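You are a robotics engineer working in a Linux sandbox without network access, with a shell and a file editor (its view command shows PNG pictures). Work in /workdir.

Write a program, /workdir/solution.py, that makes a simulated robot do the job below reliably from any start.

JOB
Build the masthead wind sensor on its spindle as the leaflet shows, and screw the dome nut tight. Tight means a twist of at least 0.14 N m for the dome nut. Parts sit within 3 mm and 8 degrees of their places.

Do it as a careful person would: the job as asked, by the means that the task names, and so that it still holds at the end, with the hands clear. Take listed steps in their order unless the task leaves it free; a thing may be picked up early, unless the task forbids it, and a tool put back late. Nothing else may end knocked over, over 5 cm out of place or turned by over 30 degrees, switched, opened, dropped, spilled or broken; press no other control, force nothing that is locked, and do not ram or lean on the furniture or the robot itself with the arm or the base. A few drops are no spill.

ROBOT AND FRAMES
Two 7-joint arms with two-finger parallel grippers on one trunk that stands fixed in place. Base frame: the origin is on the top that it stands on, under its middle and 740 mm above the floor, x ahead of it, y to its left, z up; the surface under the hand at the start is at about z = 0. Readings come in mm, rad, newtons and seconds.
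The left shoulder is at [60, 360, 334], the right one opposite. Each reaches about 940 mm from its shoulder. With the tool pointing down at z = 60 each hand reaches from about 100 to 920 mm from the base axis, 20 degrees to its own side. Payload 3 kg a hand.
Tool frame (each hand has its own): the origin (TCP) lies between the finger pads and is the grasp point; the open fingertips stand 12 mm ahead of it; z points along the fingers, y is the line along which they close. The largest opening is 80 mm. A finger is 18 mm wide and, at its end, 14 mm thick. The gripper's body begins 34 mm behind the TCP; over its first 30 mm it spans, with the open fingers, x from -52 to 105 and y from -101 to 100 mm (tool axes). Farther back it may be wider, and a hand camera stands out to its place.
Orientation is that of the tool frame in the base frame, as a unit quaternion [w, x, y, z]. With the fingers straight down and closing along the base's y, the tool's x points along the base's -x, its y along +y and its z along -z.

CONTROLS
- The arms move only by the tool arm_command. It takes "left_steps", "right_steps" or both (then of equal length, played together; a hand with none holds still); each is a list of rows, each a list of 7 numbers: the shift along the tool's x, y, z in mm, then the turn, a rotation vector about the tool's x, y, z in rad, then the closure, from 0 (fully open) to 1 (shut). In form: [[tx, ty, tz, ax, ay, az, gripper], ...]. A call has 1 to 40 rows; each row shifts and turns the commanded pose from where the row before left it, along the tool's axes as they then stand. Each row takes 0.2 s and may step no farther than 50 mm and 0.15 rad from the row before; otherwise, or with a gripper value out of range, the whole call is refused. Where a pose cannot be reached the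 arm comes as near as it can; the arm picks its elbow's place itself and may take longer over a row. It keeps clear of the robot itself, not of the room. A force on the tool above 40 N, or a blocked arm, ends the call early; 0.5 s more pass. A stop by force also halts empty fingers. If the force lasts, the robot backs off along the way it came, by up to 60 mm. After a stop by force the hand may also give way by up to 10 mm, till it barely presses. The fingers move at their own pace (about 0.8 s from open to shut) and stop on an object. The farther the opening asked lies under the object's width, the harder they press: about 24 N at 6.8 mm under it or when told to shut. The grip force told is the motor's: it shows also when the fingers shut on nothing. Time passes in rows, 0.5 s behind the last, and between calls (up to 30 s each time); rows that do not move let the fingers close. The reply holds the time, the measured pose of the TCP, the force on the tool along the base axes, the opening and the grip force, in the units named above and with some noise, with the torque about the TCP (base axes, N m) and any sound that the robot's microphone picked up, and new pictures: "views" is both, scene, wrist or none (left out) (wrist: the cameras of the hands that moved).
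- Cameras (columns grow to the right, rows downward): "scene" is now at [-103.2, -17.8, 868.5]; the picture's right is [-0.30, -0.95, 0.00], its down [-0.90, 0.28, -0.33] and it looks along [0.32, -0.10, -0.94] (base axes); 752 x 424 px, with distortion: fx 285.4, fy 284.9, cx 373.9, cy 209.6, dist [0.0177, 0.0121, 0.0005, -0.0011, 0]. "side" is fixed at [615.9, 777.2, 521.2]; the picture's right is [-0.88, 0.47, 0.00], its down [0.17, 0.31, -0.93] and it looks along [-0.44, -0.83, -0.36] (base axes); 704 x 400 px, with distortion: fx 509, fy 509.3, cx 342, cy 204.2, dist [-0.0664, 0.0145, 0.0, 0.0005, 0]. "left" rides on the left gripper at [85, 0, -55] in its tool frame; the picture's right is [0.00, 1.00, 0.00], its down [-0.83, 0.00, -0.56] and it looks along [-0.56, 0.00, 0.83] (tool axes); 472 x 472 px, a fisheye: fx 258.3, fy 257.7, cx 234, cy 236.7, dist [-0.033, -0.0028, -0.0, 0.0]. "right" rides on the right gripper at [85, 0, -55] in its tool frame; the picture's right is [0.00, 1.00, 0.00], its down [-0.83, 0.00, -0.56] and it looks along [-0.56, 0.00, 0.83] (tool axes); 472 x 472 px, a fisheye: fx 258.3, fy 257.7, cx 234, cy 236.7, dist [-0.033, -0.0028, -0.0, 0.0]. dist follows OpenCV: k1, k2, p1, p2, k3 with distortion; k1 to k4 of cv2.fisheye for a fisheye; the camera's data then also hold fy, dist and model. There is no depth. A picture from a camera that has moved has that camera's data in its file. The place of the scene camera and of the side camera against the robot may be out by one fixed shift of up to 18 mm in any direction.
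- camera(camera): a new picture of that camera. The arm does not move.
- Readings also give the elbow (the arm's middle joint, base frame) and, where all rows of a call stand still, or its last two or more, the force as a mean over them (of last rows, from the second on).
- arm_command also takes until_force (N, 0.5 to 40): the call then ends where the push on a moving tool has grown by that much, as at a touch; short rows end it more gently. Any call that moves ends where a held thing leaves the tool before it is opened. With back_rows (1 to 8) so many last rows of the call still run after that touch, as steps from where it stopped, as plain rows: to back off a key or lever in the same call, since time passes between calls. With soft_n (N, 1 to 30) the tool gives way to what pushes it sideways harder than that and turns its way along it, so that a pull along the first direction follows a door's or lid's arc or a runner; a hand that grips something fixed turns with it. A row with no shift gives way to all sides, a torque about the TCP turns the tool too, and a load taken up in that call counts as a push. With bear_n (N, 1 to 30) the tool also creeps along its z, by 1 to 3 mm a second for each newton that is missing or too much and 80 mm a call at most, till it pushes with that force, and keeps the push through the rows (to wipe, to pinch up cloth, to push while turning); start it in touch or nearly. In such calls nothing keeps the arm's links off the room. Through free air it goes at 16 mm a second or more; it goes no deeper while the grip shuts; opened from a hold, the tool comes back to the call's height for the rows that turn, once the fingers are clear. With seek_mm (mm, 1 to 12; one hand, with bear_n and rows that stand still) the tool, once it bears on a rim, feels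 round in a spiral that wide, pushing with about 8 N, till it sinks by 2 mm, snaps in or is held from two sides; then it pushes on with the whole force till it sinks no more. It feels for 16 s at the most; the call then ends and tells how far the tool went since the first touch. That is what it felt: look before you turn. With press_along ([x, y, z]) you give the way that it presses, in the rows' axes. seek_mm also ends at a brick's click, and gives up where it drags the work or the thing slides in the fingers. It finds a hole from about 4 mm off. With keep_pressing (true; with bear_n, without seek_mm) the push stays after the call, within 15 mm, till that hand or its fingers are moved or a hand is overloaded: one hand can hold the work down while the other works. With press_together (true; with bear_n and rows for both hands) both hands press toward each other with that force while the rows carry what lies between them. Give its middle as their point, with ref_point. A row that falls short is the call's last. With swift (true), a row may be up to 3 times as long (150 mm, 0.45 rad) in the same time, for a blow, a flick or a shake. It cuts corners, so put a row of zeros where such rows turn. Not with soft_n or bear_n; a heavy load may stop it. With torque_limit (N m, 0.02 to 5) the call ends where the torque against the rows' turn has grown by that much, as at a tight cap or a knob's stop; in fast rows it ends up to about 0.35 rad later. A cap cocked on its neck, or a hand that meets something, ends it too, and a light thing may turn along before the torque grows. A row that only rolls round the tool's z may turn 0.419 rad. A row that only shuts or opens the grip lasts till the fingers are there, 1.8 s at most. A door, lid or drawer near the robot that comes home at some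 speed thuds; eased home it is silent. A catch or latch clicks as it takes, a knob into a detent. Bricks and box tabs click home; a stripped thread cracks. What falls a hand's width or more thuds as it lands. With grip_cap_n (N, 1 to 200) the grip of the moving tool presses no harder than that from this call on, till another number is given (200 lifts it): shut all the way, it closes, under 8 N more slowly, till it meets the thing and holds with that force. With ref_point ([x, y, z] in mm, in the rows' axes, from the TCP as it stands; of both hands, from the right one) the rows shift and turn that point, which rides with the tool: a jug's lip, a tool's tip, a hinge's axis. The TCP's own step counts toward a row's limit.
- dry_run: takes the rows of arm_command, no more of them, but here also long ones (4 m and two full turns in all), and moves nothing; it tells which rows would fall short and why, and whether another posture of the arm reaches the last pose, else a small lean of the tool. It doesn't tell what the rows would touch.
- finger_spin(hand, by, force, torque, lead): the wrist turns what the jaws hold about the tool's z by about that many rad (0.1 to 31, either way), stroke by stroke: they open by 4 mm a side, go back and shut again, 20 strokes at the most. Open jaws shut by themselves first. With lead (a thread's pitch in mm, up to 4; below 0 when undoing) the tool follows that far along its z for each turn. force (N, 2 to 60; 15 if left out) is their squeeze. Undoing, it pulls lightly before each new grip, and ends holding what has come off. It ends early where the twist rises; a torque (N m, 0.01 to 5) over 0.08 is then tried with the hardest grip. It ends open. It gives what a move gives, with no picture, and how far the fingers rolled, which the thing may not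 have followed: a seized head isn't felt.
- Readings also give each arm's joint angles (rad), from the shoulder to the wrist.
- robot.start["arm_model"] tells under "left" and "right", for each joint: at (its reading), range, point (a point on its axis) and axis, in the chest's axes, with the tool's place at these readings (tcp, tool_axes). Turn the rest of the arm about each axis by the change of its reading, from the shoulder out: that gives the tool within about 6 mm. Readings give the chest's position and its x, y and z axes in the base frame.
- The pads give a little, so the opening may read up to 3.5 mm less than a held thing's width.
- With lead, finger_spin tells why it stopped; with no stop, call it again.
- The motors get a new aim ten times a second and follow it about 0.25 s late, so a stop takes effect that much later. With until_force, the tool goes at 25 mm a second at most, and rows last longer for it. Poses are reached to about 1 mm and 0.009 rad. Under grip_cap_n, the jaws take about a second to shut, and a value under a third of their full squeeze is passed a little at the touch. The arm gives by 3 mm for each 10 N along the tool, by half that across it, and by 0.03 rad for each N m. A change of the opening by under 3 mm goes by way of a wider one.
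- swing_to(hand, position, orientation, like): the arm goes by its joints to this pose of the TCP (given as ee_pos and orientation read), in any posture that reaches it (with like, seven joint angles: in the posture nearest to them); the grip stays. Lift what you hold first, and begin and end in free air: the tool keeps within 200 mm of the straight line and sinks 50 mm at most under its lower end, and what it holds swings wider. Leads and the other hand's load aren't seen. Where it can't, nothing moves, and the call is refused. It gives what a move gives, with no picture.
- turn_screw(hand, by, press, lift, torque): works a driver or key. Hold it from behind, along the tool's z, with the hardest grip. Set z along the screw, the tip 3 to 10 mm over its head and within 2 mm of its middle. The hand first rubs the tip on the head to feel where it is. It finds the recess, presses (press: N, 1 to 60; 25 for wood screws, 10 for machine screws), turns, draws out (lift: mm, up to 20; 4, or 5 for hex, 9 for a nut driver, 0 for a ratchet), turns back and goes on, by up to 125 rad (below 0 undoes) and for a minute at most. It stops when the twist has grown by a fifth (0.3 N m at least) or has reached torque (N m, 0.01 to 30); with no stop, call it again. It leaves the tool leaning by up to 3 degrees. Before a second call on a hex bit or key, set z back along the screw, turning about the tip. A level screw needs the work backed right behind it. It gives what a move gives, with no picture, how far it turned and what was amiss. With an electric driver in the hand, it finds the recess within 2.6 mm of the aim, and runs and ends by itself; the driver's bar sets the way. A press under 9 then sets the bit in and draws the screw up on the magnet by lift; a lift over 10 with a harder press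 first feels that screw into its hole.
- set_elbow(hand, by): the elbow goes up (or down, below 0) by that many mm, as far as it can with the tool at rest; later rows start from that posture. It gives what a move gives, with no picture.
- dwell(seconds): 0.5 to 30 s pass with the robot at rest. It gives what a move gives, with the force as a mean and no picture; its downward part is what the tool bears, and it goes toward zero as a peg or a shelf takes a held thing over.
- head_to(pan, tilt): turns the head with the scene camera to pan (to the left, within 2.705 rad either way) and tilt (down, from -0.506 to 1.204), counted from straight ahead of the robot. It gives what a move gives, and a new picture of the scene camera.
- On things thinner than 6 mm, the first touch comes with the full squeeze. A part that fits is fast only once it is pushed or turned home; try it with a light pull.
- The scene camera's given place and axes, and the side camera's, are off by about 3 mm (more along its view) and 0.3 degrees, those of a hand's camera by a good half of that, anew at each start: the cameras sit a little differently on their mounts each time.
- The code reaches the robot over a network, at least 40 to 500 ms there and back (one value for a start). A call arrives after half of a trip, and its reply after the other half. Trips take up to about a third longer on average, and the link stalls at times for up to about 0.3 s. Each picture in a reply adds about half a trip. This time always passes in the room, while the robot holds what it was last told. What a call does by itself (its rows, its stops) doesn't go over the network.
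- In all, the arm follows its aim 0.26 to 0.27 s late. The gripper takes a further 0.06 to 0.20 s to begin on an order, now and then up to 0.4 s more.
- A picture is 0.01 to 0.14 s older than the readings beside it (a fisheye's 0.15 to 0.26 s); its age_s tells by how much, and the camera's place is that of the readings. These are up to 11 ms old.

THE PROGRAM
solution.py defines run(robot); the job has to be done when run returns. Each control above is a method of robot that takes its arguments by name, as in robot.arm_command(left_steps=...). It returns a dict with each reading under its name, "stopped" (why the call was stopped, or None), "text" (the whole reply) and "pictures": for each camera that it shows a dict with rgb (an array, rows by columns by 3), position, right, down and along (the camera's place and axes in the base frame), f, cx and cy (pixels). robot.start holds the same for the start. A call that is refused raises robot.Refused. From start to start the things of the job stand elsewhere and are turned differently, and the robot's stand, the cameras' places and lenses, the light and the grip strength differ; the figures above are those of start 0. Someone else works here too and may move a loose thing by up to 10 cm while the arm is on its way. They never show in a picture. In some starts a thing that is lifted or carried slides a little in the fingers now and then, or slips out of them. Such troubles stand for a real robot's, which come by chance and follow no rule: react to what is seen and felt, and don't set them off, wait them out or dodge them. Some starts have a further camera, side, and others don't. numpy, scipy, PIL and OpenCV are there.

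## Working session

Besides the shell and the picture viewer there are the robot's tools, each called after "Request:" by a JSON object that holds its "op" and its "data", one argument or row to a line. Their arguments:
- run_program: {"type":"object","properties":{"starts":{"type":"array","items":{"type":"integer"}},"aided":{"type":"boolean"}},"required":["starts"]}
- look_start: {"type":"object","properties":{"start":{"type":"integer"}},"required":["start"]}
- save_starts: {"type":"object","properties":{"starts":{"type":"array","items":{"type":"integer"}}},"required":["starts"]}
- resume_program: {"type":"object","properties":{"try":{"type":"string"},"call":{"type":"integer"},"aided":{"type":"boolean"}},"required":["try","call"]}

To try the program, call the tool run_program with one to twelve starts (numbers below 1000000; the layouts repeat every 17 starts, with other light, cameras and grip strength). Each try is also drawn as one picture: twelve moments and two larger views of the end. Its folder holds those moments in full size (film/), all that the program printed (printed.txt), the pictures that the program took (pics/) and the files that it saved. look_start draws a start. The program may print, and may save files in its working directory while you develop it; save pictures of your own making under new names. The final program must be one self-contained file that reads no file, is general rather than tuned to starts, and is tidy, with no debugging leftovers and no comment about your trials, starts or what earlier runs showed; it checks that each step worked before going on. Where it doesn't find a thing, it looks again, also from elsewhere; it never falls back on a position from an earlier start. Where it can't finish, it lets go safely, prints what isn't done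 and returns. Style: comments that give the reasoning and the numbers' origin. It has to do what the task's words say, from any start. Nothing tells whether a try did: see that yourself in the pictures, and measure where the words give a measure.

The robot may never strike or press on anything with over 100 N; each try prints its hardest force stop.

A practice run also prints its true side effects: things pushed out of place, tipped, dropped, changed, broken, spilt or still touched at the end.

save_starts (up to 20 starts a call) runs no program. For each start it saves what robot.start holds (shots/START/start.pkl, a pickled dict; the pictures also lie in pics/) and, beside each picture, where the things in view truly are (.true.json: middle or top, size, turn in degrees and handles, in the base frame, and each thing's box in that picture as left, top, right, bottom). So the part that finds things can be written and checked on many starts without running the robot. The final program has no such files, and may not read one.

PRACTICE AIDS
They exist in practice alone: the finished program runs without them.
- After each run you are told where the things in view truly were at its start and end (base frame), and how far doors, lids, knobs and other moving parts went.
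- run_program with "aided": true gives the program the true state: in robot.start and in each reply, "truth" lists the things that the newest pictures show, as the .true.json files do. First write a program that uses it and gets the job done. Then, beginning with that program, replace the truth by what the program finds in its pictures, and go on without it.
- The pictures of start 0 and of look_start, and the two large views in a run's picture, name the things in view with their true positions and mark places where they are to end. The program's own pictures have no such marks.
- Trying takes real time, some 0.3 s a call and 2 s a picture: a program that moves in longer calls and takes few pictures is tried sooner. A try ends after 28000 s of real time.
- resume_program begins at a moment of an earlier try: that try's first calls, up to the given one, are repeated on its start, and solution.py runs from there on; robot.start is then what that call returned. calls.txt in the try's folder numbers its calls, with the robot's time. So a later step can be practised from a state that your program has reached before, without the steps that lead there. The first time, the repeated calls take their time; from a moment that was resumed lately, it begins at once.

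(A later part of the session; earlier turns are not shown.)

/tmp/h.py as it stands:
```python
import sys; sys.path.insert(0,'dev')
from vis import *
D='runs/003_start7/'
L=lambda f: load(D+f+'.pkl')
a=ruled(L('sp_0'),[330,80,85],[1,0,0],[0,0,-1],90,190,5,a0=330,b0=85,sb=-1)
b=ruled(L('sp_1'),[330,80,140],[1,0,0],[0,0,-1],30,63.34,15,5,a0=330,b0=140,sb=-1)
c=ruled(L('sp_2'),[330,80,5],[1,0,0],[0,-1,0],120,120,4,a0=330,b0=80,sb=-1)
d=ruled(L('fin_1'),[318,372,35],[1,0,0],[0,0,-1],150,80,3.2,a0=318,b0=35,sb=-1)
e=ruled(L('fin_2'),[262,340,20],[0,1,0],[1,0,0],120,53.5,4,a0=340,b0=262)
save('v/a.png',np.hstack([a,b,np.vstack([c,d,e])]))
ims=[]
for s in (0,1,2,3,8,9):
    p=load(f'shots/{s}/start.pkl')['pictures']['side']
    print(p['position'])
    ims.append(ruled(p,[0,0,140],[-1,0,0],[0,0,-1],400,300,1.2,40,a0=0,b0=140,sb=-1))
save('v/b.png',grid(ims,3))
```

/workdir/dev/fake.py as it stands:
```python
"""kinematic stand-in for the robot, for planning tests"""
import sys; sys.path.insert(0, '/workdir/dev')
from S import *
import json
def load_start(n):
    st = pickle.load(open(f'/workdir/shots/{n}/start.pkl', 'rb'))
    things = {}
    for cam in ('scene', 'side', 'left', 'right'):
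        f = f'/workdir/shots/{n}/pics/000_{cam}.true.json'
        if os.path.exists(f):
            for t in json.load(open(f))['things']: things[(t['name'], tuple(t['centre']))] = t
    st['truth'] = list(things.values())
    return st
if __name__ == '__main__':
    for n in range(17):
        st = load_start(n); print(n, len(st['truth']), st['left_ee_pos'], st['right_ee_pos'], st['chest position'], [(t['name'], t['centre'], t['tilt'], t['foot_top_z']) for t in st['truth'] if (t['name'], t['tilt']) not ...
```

```bash
cd /workdir; cat src/e_look.py
```

```text
# ---------------------------------------------------------------------------------------------
# Looking: where the things are, and where a camera has to be to see them
# ---------------------------------------------------------------------------------------------
BENCH = (30, -590), (720, 590)       # the corners of the stretch of bench that is searched
KIT = ('vane hub', 'nose weight', 'tail fin', 'spacer collar', 'cup hub', 'cup arm 1', 'cup arm 2', 'cup arm 3', 'dome nut')


class Part:
    def __init__(self, name):
        self.name, self.kind = name, name.rstrip(' 123')
        self.shape, self.T = SHAPES[self.kind], None
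        self.mounted = False
        self.hub, self.socket, self.seated = None, None, None       # a mounted arm's hub, socket, and pose on that hub
        self.worth = 0.         # how well the pictures showed it
        self.sure = False       # its pose is good enough to plan a grasp by

    @property
    def middle(self):
        return apply(self.T, self.shape.mid)


class Watcher(Mover):
    def __init__(self, robot):
        super().__init__(robot)
        self.parts, self.base, self.fixtures = {name: Part(name) for name in KIT}, None, []

    def set_part(self, part, T):
        part.T = T
        if T is None:
            self.room.forget(part.name)
        else:
            self.room.put(part.name, apply(T, part.shape.cloud), 2.5)

    def set_base(self, T):
        self.base = T
        self.room.put('base', apply(T, np.vstack([box_cloud((-42, 42), (-50, 50), (0, 5.2), 5), tube_cloud((0, 0, 5), (0, 0, HOUSING_TOP), 19.5, 4)])), 2.5)
        self.room.put('spindle', apply(T, tube_cloud((0, 0, HOUSING_TOP), (0, 0, SPINDLE_TOP), 4, 3)), 2.5)

    def blockers(self, *save):
        return [(BASE, self.base)] + self.fixtures + [(p.shape, p.T) for p in self.parts.values() if p not in save and p.T is not None]

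    def loose_parts(self):
        return [p for p in self.parts.values() if not p.mounted]

    # -- taking the cameras somewhere ---------------------------------------------------------
    def vantage(self, arm, point, rate, distances, skip=()):
        """Take the hand's camera to the place round `point` that rate(azimuth, elevation, distance,
        roll) finds cheapest, among those with a free line of sight. False if there is none."""
        wishes = np.array([(a, e, d, r) for a in range(-180, 180, 15) for d in distances
                           for e, r in ((15, 180), (28, 180), (42, 180), (56, 180), (72, 180), (85, 0), (65, 0), (45, 0))])
        poses = np.array([eye_pose(point, *w) for w in wishes])
        eyes = (poses @ CAMERA)[:, :3, 3]
        sight = point + np.linspace(0.25, 0.9, 14)[:, None] * (eyes - point)[:, None]
        hand = HAND_BALLS[:, :3] @ poses[:, :3, :3].transpose(0, 2, 1) + poses[:, None, :3, 3]
        ok = np.flatnonzero((self.room.ball_gap(sight, 6., skip) > 0) & (arm.other.gap_to(hand, HAND_BALLS[:, 3]) > 18))
        ok = ok[self.room.hand_gap(poses[ok], arm.opening, floor=CRUISE) > 8]
        costs = np.array([rate(*w) for w in wishes[ok]])
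        return self.go_to_best(arm, poses[ok], costs)

    def sweep(self, spots):
        """Pictures of the bench: each hand looks at these spots (x, y, elevation, distance) on its own side."""
        views = []
        for arm in self.arms if self.left.T[0, 3] > self.right.T[0, 3] else self.arms[::-1]:
            self.park(arm.other)
            for x, y, elevation, distance in spots:
                wishes = [(a, more) for more in (0, 70, 140) for a in (0, -45, 45, -90)]
                poses = np.array([eye_pose(np.array([x, arm.side * y, 0.]), arm.side * a, elevation, distance + more) for a, more in wishes])
                ok = self.room.hand_gap(poses, arm.opening) > 8
                if self.go_to_best(arm, poses[ok], np.array([abs(a) / 90 + more / 50 for a, more in wishes])[ok]):
                    views += self.pictures(arm)
        return views

    def close_ups(self, point, wishes, skip, distances=(150, 190, 250, 320)):
        """Pictures of a point by the nearer hand, one for each wished elevation, from sides well apart."""
        for arm in sorted(self.arms, key=lambda a: -a.side * point[1]):
            self.park(arm.other)
            views = []
            for elevation in wishes:
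                def rate(a, e, d, r):
                    way = (eye_pose(point, a, e, d, r) @ CAMERA)[:3, 3] - point
                    return abs(e - elevation) / 25 + d / 70 + sum(max(0, 60 - angle(way, v.T[:3, 3] - point)) / 12 for v in views)
                if self.vantage(arm, point, rate, distances, skip):
                    views += self.pictures(arm)
            if len(views) == len(wishes):
                return views
        raise Setback('no place to look from')

    # -- finding things -----------------------------------------------------------------------
    def find_fixtures(self, views):
        """The leaflet, the base and the racks. Nothing is kept unless all of them are seen."""
        plan, half_turn, found = BenchPlan(views, *BENCH), np.arange(-90, 90, 5), []
        # Of the leaflet only the foot is matched, which lies in the same place for every view.
        for shape, solid, turns in ((LEAFLET, block((0, 70), (-210, 210), (0, 1), 'plain'), np.arange(-45, 46, 3)),
                                    (BASE, block((-42, 42), (-50, 50), (0, 5), 'plain'), half_turn),
                                    *[(rack, rack.solids[0], half_turn) for rack in RACKS[::-1]]):
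            fits = [(share, *fit(shape, T, views, (6, 6, 0.01, 0.01, 0.01, 4), COARSE, found))
                    for share, T in plan.candidates([solid], np.eye(4), turns, 2)]
            share, T, score = max(fits, key=lambda f: f[0] + f[2])
            if share + score < 0.75:
                return False
            found.append((shape, T))
            plan.take_out(shape, T)
        (_, leaflet), (_, base), *racks = found
        self.fixtures = [(LEAFLET, leaflet)] + racks
        self.set_base(base)
        self.room.put('racks', np.vstack([apply(T, box_cloud(*np.c_[s.corners.min(0), s.corners.max(0)], 5)) for s, T in racks]), 3)
        side = np.vstack([np.linspace((0, 0), (152, 263), 30), np.linspace((152, 263), (193, 0), 8)])
        self.room.put('leaflet', apply(leaflet, [(x, y, z) for x, z in side for y in range(-210, 211, 10)]), 9)
        return True

    def settle(self, kind, T, views, blockers, rounds=COARSE):
        """Fit a loose part near pose T, in the four nearest views that show it. It is taken to lie
        flat unless the pictures speak against that: it may lean on the base plate or a neighbour."""
        shape, keys = SHAPES[kind], apply(T, SHAPES[kind].cloud[::20])
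        views = sorted((v for v in views if v.shows(keys, blockers).mean() > 0.5), key=lambda v: norm(v.T[:3, 3] - T[:3, 3]))[:4]
        T, score = fit(shape, laid_flat(kind, T), views, (4, 4, 0.1, 0.5, 0.5, 12), rounds, blockers)
        if kind in SOCKETS and score > 0.2:
            T, score = best_fit(shape, socket_turns(kind, T), views, (1, 1, 0.1, 0.1, 0.1, 12), blockers, COARSE[2:])
        if len(views) > 1 and score > 0.2:
            tilted, better = fit(shape, T, views, (3, 3, 3, 12, 12, 8), rounds, blockers)
            if better > score + 0.07:
                return tilted, better
        return T, score

    def likeliest(self, kind, plan, close):
        """(worth, pose, usual) of the place where the plan's views best show a part of that kind.
        In far views the unusual ways of lying are hard to tell, so they count less."""
        guesses, best, tries = [], (0., None, False), 5 if close else 3
        for k, rest in enumerate(RESTS[kind]):
            turns = [0] if kind in ROUND and abs(rest[2, 2]) > 0.99 else np.arange(0, 360, 12)
            guesses += [(0.7 * share - (k > 0) * (0.05 if close else 0.15), k, T)
                        for share, T in plan.candidates(SHAPES[kind].solids, rest, turns, tries) if share > 0.1]
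        for share, k, T in sorted(guesses, key=lambda g: -g[0])[:2 * tries]:
            if share + 0.8 > best[0]:       # edge scores hardly exceed 0.8
                T, score = self.settle(kind, T, plan.views, plan.blockers, COARSE if close else COARSE[1:])
                if share + score > best[0]:
                    best = share + score, T, k == 0
        return best

    def find_parts(self, views, parts, around=None, reach=0.):
        """Place those of the parts that these views show, on the whole bench or (from close views)
        within reach of a point; return the others. In shade white passes for grey and grey for black,
        so the most certain part is placed first, and its spot is then closed to the others."""
        close = around is not None
        plan = BenchPlan(views, *((around[:2] - reach, around[:2] + reach) if close else BENCH), self.blockers(*parts))
        missing, options = list(parts), {}
        for shape, T in plan.blockers[1:]:
            if shape not in RACKS:
                plan.take_out(shape, T)
        if self.parts['tail fin'] in parts:         # it stands in a rack; for the others the racks are left out
            options['tail fin'] = self.likeliest('tail fin', plan, close)
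        for shape, T in self.fixtures[1:]:
            plan.take_out(shape, T)
        while missing:
            options = {kind: options.get(kind) or self.likeliest(kind, plan, close) for kind in dict.fromkeys(p.kind for p in missing)}
            part = max(missing, key=lambda p: options[p.kind][0])
            worth, T, usual = options.pop(part.kind)
            if worth < 0.65:        # true parts come to 0.9 and more, chance likenesses to 0.6
                break
            self.set_part(part, T)
            plan.take_out(part.shape, T)
            part.worth, part.sure = worth, close or (usual and worth > 1.)
            missing.remove(part)
            options = {kind: o for kind, o in options.items() if o[1] is None or norm(apply(o[1], SHAPES[kind].mid) - part.middle) > 60}
        return missing

    def calibrate(self):
        """Each camera sits a millimetre or two off its nominal place, which is more than the play of
        a bore on the spindle. Pictures of the base from several sides tell the seats and the base's pose."""
        found, views = [], {}
        for arm in sorted(self.arms, key=lambda a: -np.abs(a.q - REST).max()):
            self.park(arm.other)
            views[arm], centre = [], apply(self.base, (0, 0, 70))
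            for wish in ((-80, 56, 180), (-135, 28, 180), (-30, 28, 180), (-100, 45, 0)):
                def rate(a, e, d, r):
                    return (abs(wrap(a - arm.side * wish[0])) + 2 * abs(e - wish[1]) + abs(r - wish[2]) / 3 + d / 3) / 40
                if self.vantage(arm, centre, rate, (170, 210), ('base', 'spindle')):
                    views[arm] += self.pictures(arm)
            T, score = fit(BASE, self.base, views[arm], (8, 8, 0.01, 0.01, 0.01, 5), COARSE + FINE, self.blockers()[1:], arm.seat)
            print('cal', arm.name, len(views[arm]), round(score, 2), T[:2, 3], arm.seat[:3], deg(arm.seat[3:]))  #D
            if len(views[arm]) < 3 or score < 0.5:
                raise Setback('the base was not seen well enough')
            found.append(T)
        self.set_base(shift(*np.mean([T[:2, 3] for T in found], 0), 0) @ turn(EZ, heading(sum(T[:3, 0] for T in found))))
        for arm in self.arms:
            fit(BASE, self.base, views[arm], (0.01,) * 6, FINE, self.blockers()[1:], arm.seat)
        return views[self.left] + views[self.right]

    def search(self, parts):
        """Look over the whole bench from 270 mm up, and for what is missing again from other spots.
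        Until the parts are found the hands keep over the tallest one, the fin in its rack."""
        self.room.put('unseen', box_cloud((150, 700), (-600, 600), (64, 65), 25), 10)
        views = []
        try:
            for spots in (((400, 150, 85, 270), (500, 360, 85, 270), (280, 400, 85, 270), (170, 130, 85, 270)),
                          ((620, 400, 70, 330), (300, 540, 85, 330), (60, 190, 85, 330), (330, 30, 85, 300))):
                views += self.sweep(spots)
                dump(self, 'search', views)  #D
                missing = self.find_parts(views, parts)
                print('search', '; '.join(f'{p.name} {p.middle[:2].round()} {p.worth:.2f}' for p in parts if p.T is not None), 'missing', [p.name for p in missing])  #D
                if not missing and min(p.worth for p in parts) > 0.8:
                    break
        finally:
            self.room.forget('unseen')
        for part in missing:
            self.set_part(part, None)
        return views

    def survey(self):
        # Until the leaflet is found, the hands keep over its height wherever it could stand.
        self.room.put('unseen', box_cloud((330, 800), (-450, 450), (0, 275), 30), 10)
        views = []
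        for spots in (((500, 170, 65, 460), (230, 200, 85, 410)), ((600, 330, 55, 520), (300, 40, 85, 450), (230, 400, 85, 420))):
            views += self.sweep(spots)
            if self.find_fixtures(views):
                break
        else:
            raise Setback('the base, the leaflet or a rack is not to be seen')
        views += self.search(self.loose_parts())
        views += self.calibrate()
        for view in views:
            view.T = view.mount @ twist(view.seat)
        for part in self.loose_parts():
            if part.T is not None:
                self.set_part(part, self.settle(part.kind, part.T, views, self.blockers(part), COARSE[1:])[0])
        for part in self.loose_parts():
            # What touches something else may lean on it, or have been mixed up with it.
            part.sure = part.sure and (part.kind == 'tail fin' or self.room.cloud((part.name,))[2].query(apply(part.T, part.shape.cloud))[0].min() > 6)
        return views

    def inspect(self, part):
        """Find the part anew in two close pictures. Look-alikes next to it are found anew with it."""
        point = part.middle
        others = [p for p in self.loose_parts() if p is not part and p.T is not None and norm(p.middle - point) < 75
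                  and p.shape.solids[0].colour == part.shape.solids[0].colour]
        views = self.close_ups(point, (72, 50), tuple(p.name for p in (part, *others)))
        dump(self, 'inspect', views)  #D
        # Whoever moves a thing takes it 100 mm at most; 50 more take in all of its outline.
        for p in self.find_parts(views, [part, *others], point, 150.):
            p.sure = False
        return part.sure
```

```bash
cd /workdir; cat src/c_sight.py; cat exp/common.py exp/x16.py; cat dev/lg.sh; cat build.py
```

```text
# ---------------------------------------------------------------------------------------------
# The gripper's own shape (tool frame), measured with the other hand's camera
# ---------------------------------------------------------------------------------------------
DOWN = np.diag([-1., 1., -1., 1.])
CAMERA = pose(np.array([[0, 1, 0], [-0.8268, 0, -0.5624], [-0.5624, 0, 0.8268]]).T, (85, 0, -55))


def hand_boxes(opening):
    """Middles and half sizes of the boxes that make up a gripper."""
    w = opening / 2
    boxes = [((-19, 19), (-103, 103), (-107, -34)),                                # body
             ((-44, 44), (-44, 44), (-160, -92)), ((-20, 20), (-103, 103), (-150, -107)),   # flange, handle
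             ((-53, -19), (-16, 16), (-83, -42)),                                  # the box on its back
             ((19, 50), (-5, 5), (-97, -79)), ((50, 80), (-5, 5), (-86, -68)),     # the camera's strut
             ((73, 110), (-14, 14), (-88, -49))]                                   # the camera
    for s in (1, -1):                                                              # a finger, from its pad up
        boxes += [((-9, 9), (s * w, s * (w + 14)), (-9, 12)), ((-10, 10), (s * (w + 8), s * (w + 21)), (-16, -4)),
                  ((-10.5, 10.5), (s * (w + 12), s * (w + 27)), (-34, -14))]
    boxes = np.array(boxes, float)
    return boxes.mean(2), np.abs(boxes[..., 1] - boxes[..., 0]) / 2


def hand_hides(T, opening, eye, points, grow=0.):
    mid, half = hand_boxes(opening)
    a, b = apply(inv(T), eye), apply(inv(T), points)
    keep = (np.abs(a - mid) > half + 6).any(1)          # a camera isn't hidden by its own housing
    d = (b - a)[:, None] + 1e-9
    t1, t2 = (mid[keep] - half[keep] - grow - a) / d, (mid[keep] + half[keep] + grow - a) / d
    enter, leave = np.minimum(t1, t2).max(2), np.maximum(t1, t2).min(2)
    return ((enter < leave) & (leave > 0) & (enter < 1)).any(1)


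def eye_pose(point, azimuth, elevation, distance, roll=0.):
    """The tool pose from which the hand's camera looks at the point along that way (degrees)."""
    a, e = rad(azimuth), rad(elevation)
    look, right = np.array([np.cos(a) * np.cos(e), np.sin(a) * np.cos(e), -np.sin(e)]), np.array([-np.sin(a), np.cos(a), 0])
    return pose(np.stack([right, np.cross(look, right), look], 1), point - distance * look) @ turn(EZ, roll) @ inv(CAMERA)


# ---------------------------------------------------------------------------------------------
# Fitting shapes to the edges in the hand cameras' pictures
# ---------------------------------------------------------------------------------------------
class View:
    def __init__(self, picture, mount, seat, grippers, links=()):
        self.rgb, self.grippers, self.links = np.ascontiguousarray(picture['rgb']), grippers, links
        self.mount, self.seat, self.T = mount, seat, mount @ twist(seat)
        self.focal, self.centre = np.array([picture['f'], picture['fy']]), np.array([picture['cx'], picture['cy']])
        self.dist = np.asarray(picture['dist'], float)
        # Grey parts are as bright as the bench, so colour differences count as edges too.
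        r, g, b = np.moveaxis(self.rgb.astype(np.float32) / 255, 2, 0)
        self.tones = np.dstack([(r + g + b) / 3, 1.5 * (g - (r + b) / 2), r - b])

    def lens(self, P):
        r = np.hypot(P[..., 0], P[..., 1]) + 1e-9
        theta = np.arctan2(r, P[..., 2])
        gain = theta * np.polyval([*self.dist[3::-1], 1], theta ** 2) / r
        return P[..., :2] * gain[..., None] * self.focal + self.centre

    def project(self, points):
        return self.lens(apply(inv(self.T), points))

    def shows(self, points, blockers=()):
        """Which points are inside the fisheye's circle and not behind an arm or a known thing."""
        uv, eye = self.project(points), self.T[:3, 3]
        ok = (norm(uv - self.centre, axis=1) < 0.56 * len(self.rgb)) & (uv > 5).all(1) & (uv < len(self.rgb) - 6).all(1)
        for T, opening in self.grippers:
            ok[ok] = ~hand_hides(T, opening, eye, points[ok], 0.7)
        sight = points - eye
        for middle, radius in self.links:       # the balls round the links are a little too large
            along = np.clip(sight @ (middle - eye) / (sight * sight).sum(1), 0, 1)
            ok &= norm(eye + along[:, None] * sight - middle, axis=1) > 0.85 * radius
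        for shape, T in blockers:
            for solid in shape.solids:
                ok[ok] = ~solid.hides(apply(inv(T), eye), apply(inv(T), points[ok]))
        return ok

    def colours(self):
        """How far each pixel has each of the kit's colours (0 to 1). Log ratios against the green bench
        close by cancel shade and colour cast. The bounds lie between the values measured on the things."""
        def ramp(x, zero, one):
            return np.clip((x - zero) / (one - zero), 0, 1)

        def blur(image):
            small = cv2.resize(image, None, fx=0.25, fy=0.25, interpolation=cv2.INTER_AREA)
            return cv2.resize(sum(w * cv2.GaussianBlur(small, (0, 0), s) for s, w in ((1.5, 1), (5, 0.1), (15, 0.01))), image.shape[::-1])
        r, g, b = np.moveaxis(np.log(cv2.GaussianBlur(self.rgb.astype(np.float32), (0, 0), 0.7) + 8), 2, 0)
        green, warm, light = g - (r + b) / 2, r - b, (r + g + b) / 3
        likely = (green > 0.07) & (green < 0.35) & (np.abs(warm) < 0.4) & (light > 3.6)
        usual = np.median(np.c_[green[likely], warm[likely]], 0) if likely.sum() > 2000 else (0.14, 0.)
        green = green / np.float32(usual[0])
        bench = np.exp(-((green - 1) / 0.3) ** 2) * (np.abs(warm - usual[1]) < 0.3) * (light > 3.5) + np.float32(1e-6)
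        warm, light = [x - blur(x * bench) / blur(bench) for x in (warm, light)]
        plain = ramp(green, 0.7, 0.45) * ramp(warm, 0.35, 0.2) * ramp(warm, -0.8, -0.55)
        return {'bench': ramp(green, 0.45, 0.75) * ramp(green, 1.8, 1.5) * ramp(np.abs(warm), 0.35, 0.2) * ramp(light, -1.2, -0.9),
                'plain': plain, 'black': ramp(light, -0.5, -0.9) * ramp(green, 1.1, 0.7) * ramp(np.abs(warm), 0.7, 0.5),
                'grey': plain * ramp(light, -1.3, -0.7) * np.maximum(ramp(light, 0.5, 0.25), ramp(warm, -0.01, -0.06)),
                'white': plain * ramp(light, 0.1, 0.4) * ramp(warm, -0.12, -0.05), 'blue': ramp(warm, -0.55, -0.9),
                'yellow': ramp(warm, 0.25, 0.6) * ramp(green, 1., 1.6), 'orange': ramp(warm, 0.3, 0.7) * ramp(green, 0.3, -0.2),
                'wood': ramp(warm, 0.25, 0.45) * ramp(green, -0.3, 0.1) * ramp(green, 1.6, 1.2)}


def read(image, uv):
    uv = uv.astype(np.float32)
    return cv2.remap(image, uv[..., 0], uv[..., 1], cv2.INTER_CUBIC, borderMode=cv2.BORDER_REPLICATE)


class Edges:
    """For each edge sample of a shape, the edges of a picture within `reach` px across it."""

    def __init__(self, view, shape, T, reach, blockers):
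        i = shape.edges_seen(apply(inv(T), view.T[:3, 3]))
        i = i[view.shows(apply(T, shape.points[i]), blockers)]
        self.count = len(i)
        if not self.count:
            return
        C = inv(view.T) @ T
        self.P = apply(C, shape.points[i])
        uv = view.lens(self.P)
        slope = np.stack([view.lens(self.P + 0.01 * e) - uv for e in np.eye(3)], 2) / 0.01
        step, outward = [np.einsum('nij,nj->ni', slope, v[i] @ C[:3, :3].T) for v in (shape.step, shape.outward)]
        along = unit(step)
        across = along[:, ::-1] * [-1, 1]
        across *= np.where((outward * across).sum(1) < 0, -1, 1)[:, None]
        self.pull = np.einsum('ni,nij->nj', across, slope)      # px across the edge for each mm
        self.span, self.owner = np.minimum(norm(step, axis=1), 4), shape.owner[i]
        offsets = np.arange(-reach - 1.5, reach + 1.6, 0.5)
        line = uv[:, None] + offsets[:, None] * across[:, None]
        profile = sum(read(view.tones, line + a * along[:, None]) for a in (-1.2, 0, 1.2)) / 3
        rise = profile[:, 3:] - profile[:, :-3]
        size = norm(rise, axis=2)
        a, b, c = size[:, :-2], size[:, 1:-1], size[:, 2:]
        self.at = offsets[1:-4] + 0.75 + 0.25 * np.clip((a - c) / np.minimum(a - 2 * b + c, -1e-9), -1, 1)
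        # A step counts against the brightness around it, so that black parts and shade aren't lost.
        contrast = b / (0.12 + (profile[:, 4:-1, 0] + profile[:, 1:-4, 0]) / 2)
        peak = (b >= a) & (b > c) & (~shape.hole[i, None] | (rise[:, 1:-1, 0] > 0))
        self.sure = peak * contrast ** 2 / (contrast ** 2 + 0.07 ** 2)
        self.worth = self.sure * (0.35 + 0.65 * np.minimum(contrast / 0.35, 1))

    def choose(self, moved, spread):
        """Each sample's distance to its likeliest edge, and that edge's weight."""
        miss = self.at - moved[:, None]
        like = self.worth / (1 + (miss / spread) ** 2) ** 2
        best = np.arange(self.count), like.argmax(1)
        return miss[best], like[best] * self.span / 2

    def support(self, moved):
        return (self.sure * np.exp(-0.5 * ((self.at - moved[:, None]) / 0.9) ** 2)).max(1)


COARSE = ((10, 4.), (7, 2.5), (4, 1.5), (2, 0.8))       # (search reach, tolerance) in px, round by round
FINE = ((4, 1.5), (2, 0.8), (2, 0.6))


def fit(shape, T, views, sigma, rounds=COARSE, blockers=(), camera=None, axes=np.eye(3)):
    """Refine the pose T, which is believed to within sigma (mm along the three axes, degrees round
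    them). Returns the pose and the share of the shape's edges that the pictures bear out. With
    `camera` (a 6-vector, changed in place) the camera's seat on its hand is fitted as well."""
    # The seat is off by about 2 mm (more along the view) and 0.2 degrees.
    weight = np.diag(1 / np.r_[sigma[:3], rad(sigma[3:]), [2, 2, 3, *rad([0.2] * 3)] if camera is not None else [1e-6] * 6] ** 2)
    for corner in (np.s_[:3, :3], np.s_[3:6, 3:6]):
        weight[corner] = axes @ weight[corner] @ axes.T
    first, mid, score = T, apply(T, shape.mid), 0.
    for reach, spread in rounds:
        centre, found = apply(T, shape.mid), []
        for view in views:
            if camera is not None:
                view.T = view.mount @ twist(camera)
            e = Edges(view, shape, T, reach, blockers)
            if e.count:
                pull = e.pull @ view.T[:3, :3].T
                found.append((e, np.c_[pull, np.cross(apply(view.T, e.P) - centre, pull), -e.pull, -np.cross(e.P, e.pull)]))
        if sum(e.count for e, _ in found) < 15:
            return T, 0.
        drift = np.r_[centre - mid, rotvec(T[:3, :3] @ first[:3, :3].T), np.zeros(6) if camera is None else camera]
        x = np.zeros(12)
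        for _ in range(6):
            H, g = weight, -weight @ (drift + x)
            for e, J in found:
                miss, w = e.choose(J @ x, spread)
                H, g = H + J.T @ (J * w[:, None]), g + J.T @ (w * miss)
            x = x + np.linalg.solve(H, g)
        T = shift(*x[:3]) @ about(centre, pose(rot(x[3:6]))) @ T
        if camera is not None:
            camera += x[6:]
        score = sum(e.support(J @ x) @ e.span for e, J in found) / sum(e.span.sum() for e, _ in found)
    return T, score


def evidence(shape, T, views, blockers):
    """The length of edge (px) that the pictures bear out, beyond the 30 % that any pose gets by chance.
    Unlike the share, it doesn't favour a pose that hides most of the shape."""
    return sum((e.support(np.zeros(e.count)) - 0.3) @ e.span for e in (Edges(v, shape, T, 2, blockers) for v in views) if e.count)


def best_fit(shape, guesses, views, sigma, blockers=(), rounds=COARSE, axes=np.eye(3)):
    T = max((fit(shape, G, views, sigma, rounds, blockers, axes=axes)[0] for G in guesses), key=lambda T: evidence(shape, T, views, blockers))
    return fit(shape, T, views, sigma, FINE, blockers, axes=axes)


# ---------------------------------------------------------------------------------------------
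# Finding things: the pictures' colours are laid out on a plan of the bench, and a thing's
# outline from above is tried at every place and turn
# ---------------------------------------------------------------------------------------------
class BenchPlan:
    CELL = 2.

    def __init__(self, views, low, high, blockers=()):
        self.views, self.low, self.blockers, self.layers = views, np.asarray(low, float), blockers, {}
        self.grid = np.dstack(np.meshgrid(*[np.arange(a, b, self.CELL) for a, b in zip(low, high)]))
        self.free = np.ones(self.grid.shape[:2], np.float32)        # not taken up by a known thing
        for x, y, radius in ((0, 0, 58), (60, 360, 82), (60, -360, 82)):      # the camera stand and the arms' feet
            self.free *= norm(self.grid - (x, y), axis=2) > radius

    def layer(self, colour, height):
        """The colour's share at that height. Near and steep views count most: they smear least."""
        height = 8 * round(height / 8)
        if height not in self.layers:
            P = np.dstack([self.grid, np.full(self.free.shape, height)]).astype(np.float32)
            coarse, seen = P[2::4, 2::4], []
            for view in self.views:
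                d = view.T[:3, 3] - coarse
                weight = view.shows(coarse.reshape(-1, 3), self.blockers).reshape(d.shape[:2]) * (300 * d[..., 2] / (d * d).sum(2)) ** 3
                seen.append((view, view.project(P), cv2.resize(weight.astype(np.float32), self.free.shape[::-1])))
            total = sum(w for _, _, w in seen) + 1e-4
            self.layers[height] = functools.cache(lambda c: sum(read(view.colours[c], uv) * w for view, uv, w in seen) / total)
        return self.free * self.layers[height](colour)

    def outline(self, solids, T, size, origin):
        mask = np.zeros(size, np.uint8)
        for solid in solids:
            corners = (apply(T, solid.corners)[:, :2] - origin) / self.CELL
            cv2.fillConvexPoly(mask, cv2.convexHull(np.round(16 * corners).astype(np.int32)), 1, shift=4)
        return mask

    def take_out(self, shape, T):
        self.free *= 1 - self.outline(shape.solids, T, self.free.shape, self.low)

    def candidates(self, solids, rest, turns, count):
        """The best (score, pose) of a thing that rests so: by the share of each solid's colour within
        its outline, less that share in a rim 8 mm wide. Bench in the rim counts for it."""
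        corners, groups = np.vstack([apply(rest, s.corners) for s in solids]), {}
        n, height = int(norm(corners[:, :2], axis=1).max() / self.CELL) + 6, (corners[:, 2].min() + corners[:, 2].max()) / 2
        for solid in solids:
            if not solid.flat:
                groups.setdefault(solid.colour, []).append(solid)
        scores = np.zeros((len(turns), *self.free.shape), np.float32)
        for colour, group in groups.items():
            layer = self.layer(colour, height) - 0.5 * self.layer('bench', height)
            for score, a in zip(scores, turns):
                masks = np.array([self.outline([s], turn(EZ, a) @ rest, (2 * n + 1,) * 2, -n * self.CELL) for s in group])
                wide, near = [cv2.dilate(masks.max(0), cv2.getStructuringElement(cv2.MORPH_ELLIPSE, (w, w))) for w in (9, 3)]
                kernel = (masks / masks.sum((1, 2), keepdims=True)).mean(0) - (wide - near) / (wide - near).sum()
                score += cv2.filter2D(layer, -1, kernel.astype(np.float32), borderType=cv2.BORDER_CONSTANT) / len(groups)
        found = []
        for _ in range(count):
            k, row, column = np.unravel_index(scores.argmax(), scores.shape)
            found.append((scores[k, row, column] / 1.5, shift(*self.grid[row, column], 0) @ turn(EZ, turns[k]) @ rest))
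            # The next one has to lie 20 mm or 40 degrees from this one.
            scores[np.abs(wrap(np.asarray(turns) - turns[k])) < 40, max(0, row - 10):row + 11, max(0, column - 10):column + 11] = -1
        return found
import contextlib, traceback, json
def resume(robot, path):
    return restore(Builder, robot, '/workdir/runs/' + path)
@contextlib.contextmanager
def logged():
    out = open('log.txt', 'w', buffering=1)
    try:
        with contextlib.redirect_stdout(out): yield
    except Exception:
        traceback.print_exc(file=out); print(traceback.format_exc()[-600:])
    out.close()
def peek(job, arm, point, az, el, d=(130, 160, 200), skip=('spindle',)):
    job.vantage(arm, point, lambda a, e, dd, r: (abs(wrap(a - az)) + 2 * abs(e - el) + dd / 3) / 20, d, skip)
    return job.pictures(arm)[0]
main, Plain = run, Builder
def run(robot):
    global Builder
    jobs = []
    class Builder(Plain):
        def __init__(s, r): Plain.__init__(s, r); jobs.append(s)
    with logged():
        try:
            main(Spy(robot))
        finally:
            flush('last'); checkpoint(jobs[0], 'end')
        job = jobs[0]
        print('truth', [(t['name'], t['centre'], t['yaw'], t['tilt']) for t in job.robot.truth or []])
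        if os.environ.get('X') or os.getcwd().endswith(STRIP): strip_test(job)
    print('calls', job.robot.n, 'clock', job.robot.last['clock'], 'loose', [p.name for p in job.loose_parts()], 'twist', job.twist, os.getcwd()[-14:])
STRIP = ('start51',)
def strip_test(job):
    nut = job.parts['dome nut']
    if not nut.mounted: return
    pick = next(filter(job.works, job.picks(nut)[:10])); arm = pick.arm
    job.take(nut, pick); arm.part = None
    for k in range(40):
        job.move(arm, arm.aim @ turn(EZ, 1.5)); print('strip', k, arm.torque, job.robot.last.get('sound'), truth_of(job, 'dome nut'))
        if job.robot.last.get('sound') or abs(arm.torque[2]) > 1.5: break
    job.grip(arm, 50); job.back_out(arm)
#!/bin/bash
# short log: lg.sh run [pattern to drop]
grep -v "${2:-^rotor\|^held\|^hover\|^shut}" /workdir/runs/$1/log.txt | grep -v 'the force on the tool changed by as much\|^  File\|^    ' | sed 's/np.float64//g; s/array//g' | cut -c1-${3:-200}
#!/usr/bin/env python3
"""build.py final -> solution.py from src only; build.py exp/x.py -> src + harness + experiment; also writes dev/S.py"""
import sys, glob
src = '\n'.join(open(f).read().rstrip('\n') + '\n\n' for f in sorted(glob.glob('/workdir/src/*.py'))).rstrip('\n') + '\n'
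dev = src + '\n' + open('/workdir/dev/h.py').read()
open('/workdir/dev/S.py', 'w').write(dev)
if len(sys.argv) > 1:
    open('/workdir/solution.py', 'w').write(''.join(l for l in src.splitlines(True) if not l.rstrip().endswith('#D')) if sys.argv[1] == 'final' else dev + '\n' + ''.join(open(f).read() for f in sys.argv[1:]))
```

```bash
cd /workdir; cat dev/h.py dev/t3.py dev/t4.py dev/t5.py; for s in 51 56 57 63 64; do echo == $s; ls runs/029_start$s; done
```

```text
# dev harness, appended after the src pieces
import pickle, time, sys, os, copy
from PIL import Image
np.set_printoptions(precision=2, suppress=True, linewidth=170)
class Spy:
    """counts calls, keeps the last reply"""
    def __init__(s, robot, n=0): s.r, s.n, s.start, s.Refused, s.last, s.truth = robot, n, robot.start, robot.Refused, robot.start, robot.start.get('truth')
    def __getattr__(s, k):
        f = getattr(s.r, k)
        def g(**kw):
            s.n += 1
            r = f(**kw)
            if 'clock' in r: s.last = r
            if r.get('truth'): s.truth = r['truth']
            if r.get('stopped'): print('   [%d] %s stopped: %s' % (s.n, k, r['stopped']))
            if 'sound' in r and r['sound']: print('   [%d] sound: %s' % (s.n, r['sound']))
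            return r
        return g
def checkpoint(job, tag):
    r = job.robot
    ref = lambda v: ('part', v.name) if isinstance(v, Part) else v
    d = {k: v for k, v in job.__dict__.items() if k not in ('parts', 'room', 'arms', 'left', 'right', 'robot', 'dbgviews', 'fixtures')}
    d['_fix'] = [T for _, T in job.fixtures]
    d['_parts'] = [{k: ref(v) for k, v in p.__dict__.items() if k != 'shape'} for p in job.parts.values()]
    d['_things'] = job.room.things
    d['_arms'] = [{k: ref(v) for k, v in a.__dict__.items() if k != 'other'} for a in job.arms]
    d['_n'] = r.n
    pickle.dump(d, open(f'ck_{tag}.pkl', 'wb'))
    print(f'== checkpoint {tag} at call {r.n} clock {r.last.get("clock")}', flush=True)
def restore(cls, robot, path):
    d = pickle.load(open(path, 'rb')); job = cls.__new__(cls)
    job.room = Room(); job.room.things = d.pop('_things'); job.parts = {}
    for pd in d.pop('_parts'):
        p = Part(pd['name']); p.__dict__.update(pd); job.parts[p.name] = p
    job.fixtures = list(zip([LEAFLET] + RACKS[::-1], d.pop('_fix', [])))
    arms = []
    for ad in d.pop('_arms'):
        a = Arm.__new__(Arm); a.claim = None; a.__dict__.update(ad); arms.append(a)
    for o in arms + list(job.parts.values()):
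        for k, v in list(o.__dict__.items()):
            if isinstance(v, tuple) and len(v) == 2 and isinstance(v[0], str) and v[0] == 'part': setattr(o, k, job.parts[v[1]])
    job.arms = job.left, job.right = arms; arms[0].other, arms[1].other = arms[1], arms[0]
    job.robot = Spy(robot, d.pop('_n')) if robot is not None else None; job.__dict__.update(d)
    return job
def truth_pose(t):
    c = shift(*t['centre']) @ turn(EZ, t['yaw']); n = t['name']
    if n == 'cup arm': return c @ turn(EY, -14) @ turn(EX, 88) @ shift(-28.7, 5.5, -4)
    if n == 'nose weight': return c @ turn(EY, 16.5) @ shift(-24, 0, 1.2) if t['tilt'] < 45 else c @ turn(EX, 90) @ shift(-24, 0, 1.2)
    if n == 'tail fin': return c @ turn(EY, 2.3) @ shift(-58.3, 0, -9.5)
    return shift(*t['centre'][:2], t['foot_top_z'][0]) @ turn(EZ, t['yaw'])
def truth_survey(job, truth):
    T = {t['name']: t for t in truth}; f = np.array(T['tail fin']['centre'], float)
    B = np.array([f[0] + 2, f[1] - 292, 0]); job.set_base(shift(*B))
    job.room.put('racks', B + np.vstack([box_cloud((-73, -48), (207, 310), (0, 24), 5), box_cloud((-33, -8), (-352, -188), (0, 24), 5)]), 2)
    L = T['leaflet']; TL = shift(*L['centre'][:2], 0) @ turn(EZ, L['yaw'] + 90)
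    P = box_cloud((0, 10), (-210, 210), (0, 265), 14); P[:, 0] += -97 + P[:, 2] * 0.47
    job.room.put('leaflet', apply(TL, np.vstack([P, box_cloud((-60, 97), (-180, 180), (0, 10), 30)])), 10)
    k = 0
    for t in truth:
        if t['name'] == 'leaflet': continue
        n = t['name']
        if n == 'cup arm': k += 1; n += f' {k}'
        job.parts[n] = Part(n); job.parts[n].sure = True; job.set_part(job.parts[n], truth_pose(t))
def overlay(view, items, centre=None, fov=130, n=480, g=0.65):
    """virtual pinhole crop around centre with model edges"""
    if centre is None: centre = apply(items[0][1], items[0][0].mid)
    eye = view.T[:3, 3]; a = unit(centre - eye); up = EZ if abs(a[2]) < 0.97 else -view.T[:3, 1]
    r = unit(np.cross(a, up)); d = np.cross(a, r); s = n / fov; D = norm(centre - eye)
    t = (np.arange(n) + .5) / s - fov / 2
    m = view.project(centre + t[None, :, None] * r + t[:, None, None] * d)
    im = (255 * (read(view.rgb, m) / 255.) ** g).astype(np.uint8).copy()
    for (shape, T), col in zip(items, [(255, 0, 255), (0, 255, 255), (255, 255, 0), (0, 255, 0)] * 4):
        i = shape.edges_seen(apply(inv(T), eye)); P = apply(T, shape.points[i]); P = P[view.shows(P)] - eye
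        P = P * (D / (P @ a))[:, None]
        for x, y in zip((P @ r + fov / 2) * s, (P @ d + fov / 2) * s):
            if 0 <= x < n and 0 <= y < n: im[int(y), int(x)] = col; im[int(y), min(int(x) + 1, n - 1)] = col
    return im
def sheet(f, ims, n=3):
    ims = list(ims)
    while len(ims) % n and len(ims) > n: ims.append(np.zeros_like(ims[0]))
    Image.fromarray(np.vstack([np.hstack(ims[i:i + n]) for i in range(0, len(ims), n)])).save(f)
def keep(tag, **kw):
    def slim(v):
        if isinstance(v, View): d = dict(v.__dict__); d.pop('tones', None); d.pop('colours', None); return ('view', d)
        if isinstance(v, (list, tuple)): return [slim(x) for x in v]
        if isinstance(v, Shape): return ('shape', next((k for k, s in SHAPES.items() if s is v), 'base'))
        return v
    pickle.dump({k: slim(v) for k, v in kw.items()}, open(tag + '.pkl', 'wb'))
def unkeep(f):
    def fat(v):
        if isinstance(v, tuple) and v[0] == 'view':
            d = v[1]
            w = View(dict(rgb=d['rgb'], f=d['focal'][0], fy=d['focal'][1], cx=d['centre'][0], cy=d['centre'][1], dist=d['dist']), d['mount'], d.get('seat', np.zeros(6)), d['grippers'], d.get('links', ()))
            w.T = d['T']; return w
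        if isinstance(v, tuple) and v[0] == 'shape': return SHAPES.get(v[1], BASE)
        if isinstance(v, list): return [fat(x) for x in v]
        return v
    return {k: fat(v) for k, v in pickle.load(open(f, 'rb')).items()}
def show(job, arm, tag=''):
    r = job.robot.last
    print(f'[{job.robot.n}]', tag, arm.name, 't', r['clock'], arm.T[:3, 3].round(1), 'F', arm.force, 'Tq', r[arm.name + '_torque'], 'open', arm.opening, r[arm.name + '_grip_force'], r['stopped'] or '', flush=True)
def diff(A, B):
    return f'd={(A[:3, 3] - B[:3, 3]).round(2)} r={deg(rotvec(A[:3, :3] @ B[:3, :3].T)).round(1)}'
def truth_of(job, name):
    return [{k: t[k] for k in ('centre', 'yaw', 'tilt')} for t in job.robot.truth or [] if t['name'] == name]

def err(p, truth):
    G = min((truth_pose(t) for t in truth if t['name'] == p.kind), key=lambda G: norm(apply(G, p.shape.mid) - p.middle))
    r = angle(G[:3, 2], p.T[:3, 2]) if p.kind in ROUND else deg(norm(rotvec(G[:3, :3].T @ p.T[:3, :3])))
    return norm(apply(G, p.shape.mid) - p.middle), r
SNAPS = []
def snap(job, tag, views, items):
    if job.robot is None: return
    SNAPS.extend(overlay(v, items, None, 130, 320) for v in views)
    if os.environ.get('KEEP', '1') == '1': keep(f'v{job.robot.n:04d}_{tag}', vs=views, items=[[s, T] for s, T in items], parts={p.name: p.T for p in job.parts.values()}, base=job.base)
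def flush(name):
    if SNAPS: sheet(name + '.png', SNAPS, 5); SNAPS.clear()

def dump(job, tag, views):
    if job.robot is not None and hasattr(job.robot, 'n'):
        keep(f'v{job.robot.n:04d}_{tag}', vs=views, parts={p.name: p.T for p in job.parts.values()}, base=job.base, fix=[T for _, T in job.fixtures], mounted=[p.name for p in job.parts.values() if p.mounted])
"""offline: plan the whole sequence for each layout"""
import sys; sys.path.insert(0, '/workdir/dev')
from t4 import *
def desc(s):
    G = s.T @ s.grasp.T; return f'{s.arm.name[0]}{s.cost:.1f}(lean {angle(G[:3, 2], -EZ):.0f} x{s.grasp.T[0, 3]:.0f})'
def text(plan): return 'NO PLAN' if plan is None else f'{desc(plan.pick)} {desc(plan.setting)}' + (f' meet {plan.meeting[0].T[:3, 3].round()} {plan.meeting[0].cost:.1f}' if plan.meeting else '')
def aside(job, part, tag):
    plan = job.plan_aside(part); print(f'  {tag} {part.name} at {part.middle[:2].round()} aside:', text(plan), plan.setting.T[:2, 3].round() if plan else '')
    if plan: job.set_part(part, plan.setting.T)
    else:
        plan = job.plan_shove(part); print('    shove', plan and (desc(plan[0]), plan[1][:2, 3]))
        if plan: job.set_part(part, shift(*plan[1][:3, 3] * 0.8) @ part.T)
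    return plan
for n in map(int, sys.argv[1:]):
    job = setup(n); t0 = time.process_time()
    job.choose_heading(); job.reserve(); print('layout', n, job.base[:2, 3], job.headings['vane hub'])
    for name in KIT:
        if job.hemmed_in(job.parts[name]): aside(job, job.parts[name], 'hemmed')
    for name in KIT:
        part = job.parts[name]; plan = job.plan_mount(part)
        for _ in range(3):
            if plan is None and aside(job, part, 'no plan'): plan = job.plan_mount(part)
        if plan is None or plan.pick.cost > 3 or plan.setting.cost > 2.5 or (plan.meeting and part.kind != 'cup arm'):
            print(f'  {name:14s} at {part.middle[:2].round()} {text(plan)}', flush=True)
        job.record(part, plan.setting.T if plan else job.places_for(part)[0][0])
    print('  cpu', round(time.process_time() - t0))
import sys; sys.path.insert(0, '/workdir/dev')
from fake import *
class R:
    def __init__(s, st): s.start = st
def setup(n):
    st = load_start(n); job = Builder(R(st)); truth_survey(job, st['truth'])
    base, fix, things = pickle.load(open('/workdir/dev/fix.pkl', 'rb'))[n]
    job.room.things.update(things); job.room.merged = {}; job.fixtures = list(zip([LEAFLET] + RACKS[::-1], fix))
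    if n == 4: job.set_part(job.parts['nose weight'], unkeep('/workdir/runs/021_start38/insp_noseweight.pkl')['T'])
    for a in job.arms: a.q = REST.copy(); a.T = a.aim = a.fk(REST)[0]
    return job
def why(job, part, grasps=None, place=None, rise=HOVER, top=8):
    place = part.T if place is None else place
    rows = []
    for g in grasps or grasps_of(part.kind):
        T = place @ g.T
        if T[2, 2] > -0.5: continue
        gaps = {}
        for name in job.room.things:
            if name == part.name: continue
            others = tuple(k for k in job.room.things if k != name)
            gaps[name] = min(job.room.hand_gap(up(h) @ T, g.opening, others, 8.)[0] for h in (0, rise / 2, rise))
        w = min(gaps, key=gaps.get); rows.append((gaps[w], w, T, g))
    rows.sort(key=lambda r: -r[0])
    print(part.name, len(rows), collections.Counter((r[1] if r[0] <= -2 else 'free') for r in rows))
    for gp, w, T, g in rows[:top]:
        s = f'  gap {gp:.1f} {w} z={T[:3,2].round(2)} x={T[:3,0].round(2)} final={g.final} w={g.width:.0f} skew={g.skew}'
        if gp > -2:
            for arm in job.arms:
                G = up(rise) @ T; seeds = np.vstack([arm.q, SEEDS])
                q, miss = arm.ik(np.repeat(G[None], len(seeds), 0), seeds, 28, 0.4); ok = miss < 2e-3
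                if not ok.any(): s += f'\n      {arm.name}: no ik'; continue
                q = q[ok]; sl = arm.slack(q); ag = job.arm_gap(arm, q, True); k = np.argmax(np.minimum(sl * 25, ag))
                s += f'\n      {arm.name}: q={q[k]} slack {sl[k]:.2f} armgap {ag[k]:.0f} stroke {job.stroke(arm, q[k], T) is not None} follow {arm.follow(q[k], [T]) is not None} ' + ' '.join(f'{a}={b}' for a, b in terms(job, arm, q[k]).items() if a == 'pair' or b < 12)
        print(s)
def terms(job, arm, q):
    C, r, n = arm.balls(q), arm.radius, arm.link_balls
    O = arm.other.balls(REST)[0]; D = norm(C[0][:, None] - O, axis=-1) - r[:, None] - arm.other.radius
    return dict(room_up=job.room.ball_gap(C[:, 2:8], r[2:8] + 6, (arm.name + ' foot',))[0].round(), room_low=job.room.ball_gap(C[:, 8:n], r[8:n] + 3)[0].round(),
                own=((norm(C[:, 12:, None] - C[:, None, :4], axis=-1) - r[12:, None] - r[:4]).min() - 10).round(), other=(D.min() - 15).round(), pair=tuple(map(int, np.unravel_index(D.argmin(), D.shape))))
if __name__ == '__main__':
    job = setup(int(sys.argv[1]))
    for n in sys.argv[2:]: why(job, job.parts[n])
import sys; sys.path.insert(0, '/workdir/dev')
from t4 import *
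def draw(job, centre, half=200, s=2.2, extra=()):
    n = int(2 * half * s); im = np.full((n, n, 3), 255, np.uint8)
    def px(P): return np.c_[n / 2 - (P[:, 1] - centre[1]) * s, n / 2 - (P[:, 0] - centre[0]) * s].astype(int)
    for name, (P, m) in job.room.things.items():
        P = P[np.argsort(P[:, 2])]
        for (u, v), z in zip(px(P), P[:, 2]):
            if z < 300: cv2.circle(im, (u, v), 1, (int(min(255, z * 1.5)), 60, 200 - int(min(200, z))), -1)
        c = px(P[:1] * 0 + P.mean(0))[0]; cv2.putText(im, name, tuple(c + 10), 0, 0.4, (0, 0, 0))
    for P in extra:
        for u, v in px(P): cv2.circle(im, (u, v), 1, (0, 200, 0), -1)
    return im
if __name__ == '__main__':
    ims = []
    for n, name in ((4, 'cup arm 2'), (13, 'nose weight'), (14, 'cup arm 3'), (15, 'spacer collar'), (16, 'cup arm 1'), (4, 'nose weight')):
        job = setup(n)
        if n == 4: job.set_part(job.parts['nose weight'], unkeep('/workdir/runs/021_start38/insp_noseweight.pkl')['T'])
        part = job.parts[name]; print('=== layout', n); why(job, part, top=4); ims.append(draw(job, part.middle, 130, 1.9))
    sheet('/workdir/v/a.png', ims, 3)
== 51
ck_cuparm1.pkl
ck_cuparm2.pkl
ck_cuphub.pkl
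ck_noseweight.pkl
ck_prepared.pkl
ck_spacercollar.pkl
ck_survey.pkl
ck_tailfin.pkl
ck_vanehub.pkl
cuparm1.png
cuparm2.png
cuphub.png
log.txt
noseweight.png
pics
printed.txt
solution.py
spacercollar.png
tailfin.png
v0046_search.pkl
v0089_hover.pkl
v0101_held.pkl
v0108_placed.pkl
v0118_hover.pkl
v0131_held.pkl
v0138_placed.pkl
v0151_hover.pkl
v0162_held.pkl
v0169_placed.pkl
v0179_hover.pkl
v0190_held.pkl
v0197_placed.pkl
v0206_hover.pkl
v0217_held.pkl
v0224_placed.pkl
v0231_hover.pkl
v0246_held.pkl
v0261_held.pkl
v0269_placed.pkl
v0274_hover.pkl
v0288_held.pkl
v0305_held.pkl
v0312_placed.pkl
v0322_hover.pkl
v0345_inspect.pkl
v0349_hover.pkl
v0362_held.pkl
v0376_held.pkl
v0383_placed.pkl
vanehub.png
== 56
ck_cuparm1.pkl
ck_cuparm2.pkl
ck_cuparm3.pkl
ck_cuphub.pkl
ck_noseweight.pkl
ck_prepared.pkl
ck_spacercollar.pkl
ck_survey.pkl
ck_tailfin.pkl
ck_vanehub.pkl
cuparm1.png
cuparm2.png
cuparm3.png
cuphub.png
log.txt
noseweight.png
pics
prepared.png
printed.txt
solution.py
spacercollar.png
tailfin.png
v0041_search.pkl
v0080_inspect.pkl
v0087_hover.pkl
v0105_inspect.pkl
v0112_hover.pkl
v0123_held.pkl
v0130_placed.pkl
v0138_hover.pkl
v0150_held.pkl
v0157_placed.pkl
v0165_hover.pkl
v0179_held.pkl
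v0187_placed.pkl
v0196_hover.pkl
v0213_inspect.pkl
v0220_hover.pkl
v0230_held.pkl
v0238_placed.pkl
v0245_hover.pkl
v0258_held.pkl
v0265_placed.pkl
v0270_hover.pkl
v0283_held.pkl
v0299_held.pkl
v0306_placed.pkl
v0314_hover.pkl
v0334_inspect.pkl
v0338_hover.pkl
v0351_held.pkl
v0364_held.pkl
v0371_placed.pkl
v0377_hover.pkl
v0390_held.pkl
v0402_held.pkl
v0409_placed.pkl
vanehub.png
== 57
ck_cuparm1.pkl
ck_cuparm2.pkl
ck_cuparm3.pkl
ck_cuphub.pkl
ck_noseweight.pkl
ck_nut_on.pkl
ck_prepared.pkl
ck_spacercollar.pkl
ck_survey.pkl
ck_tailfin.pkl
ck_vanehub.pkl
cuparm1.png
cuparm2.png
cuparm3.png
cuphub.png
log.txt
noseweight.png
pics
prepared.png
printed.txt
solution.py
spacercollar.png
tailfin.png
v0041_search.pkl
v0079_hover.pkl
v0097_inspect.pkl
v0104_hover.pkl
v0114_held.pkl
v0121_placed.pkl
v0127_hover.pkl
v0138_held.pkl
v0145_placed.pkl
v0154_hover.pkl
v0169_held.pkl
v0176_placed.pkl
v0186_hover.pkl
v0197_held.pkl
v0205_placed.pkl
v0212_hover.pkl
v0223_held.pkl
v0230_placed.pkl
v0239_hover.pkl
v0253_held.pkl
v0268_held.pkl
v0275_placed.pkl
v0282_hover.pkl
v0295_held.pkl
v0308_held.pkl
v0315_placed.pkl
v0322_hover.pkl
v0335_held.pkl
v0348_held.pkl
v0355_placed.pkl
v0363_hover.pkl
v0374_held.pkl
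vanehub.png
== 63
ck_cuparm1.pkl
ck_cuphub.pkl
ck_noseweight.pkl
ck_prepared.pkl
ck_spacercollar.pkl
ck_survey.pkl
ck_tailfin.pkl
ck_vanehub.pkl
cuparm1.png
cuphub.png
log.txt
noseweight.png
pics
prepared.png
printed.txt
solution.py
spacercollar.png
tailfin.png
v0042_search.pkl
v0081_hover.pkl
v0097_inspect.pkl
v0106_hover.pkl
v0118_held.pkl
v0125_placed.pkl
v0130_hover.pkl
v0143_held.pkl
v0150_placed.pkl
v0157_hover.pkl
v0167_held.pkl
v0174_placed.pkl
v0185_hover.pkl
v0196_held.pkl
v0203_placed.pkl
v0210_hover.pkl
v0221_held.pkl
v0228_placed.pkl
v0235_hover.pkl
v0248_held.pkl
v0270_inspect.pkl
v0277_hover.pkl
v0290_held.pkl
v0304_inspect.pkl
v0308_hover.pkl
v0319_held.pkl
v0336_inspect.pkl
v0340_hover.pkl
v0355_held.pkl
v0368_held.pkl
v0375_placed.pkl
v0380_hover.pkl
v0392_held.pkl
v0405_held.pkl
vanehub.png
== 64
ck_noseweight.pkl
ck_prepared.pkl
ck_survey.pkl
ck_vanehub.pkl
log.txt
noseweight.png
pics
prepared.png
printed.txt
solution.py
v0041_search.pkl
v0080_hover.pkl
v0098_inspect.pkl
v0103_hover.pkl
v0120_inspect.pkl
v0128_hover.pkl
v0139_held.pkl
v0147_placed.pkl
v0154_hover.pkl
v0172_inspect.pkl
v0186_inspect.pkl
v0198_inspect.pkl
v0210_inspect.pkl
v0226_inspect.pkl
v0232_hover.pkl
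v0246_held.pkl
v0266_inspect.pkl
v0273_hover.pkl
v0284_held.pkl
v0292_placed.pkl
v0299_hover.pkl
vanehub.png
```

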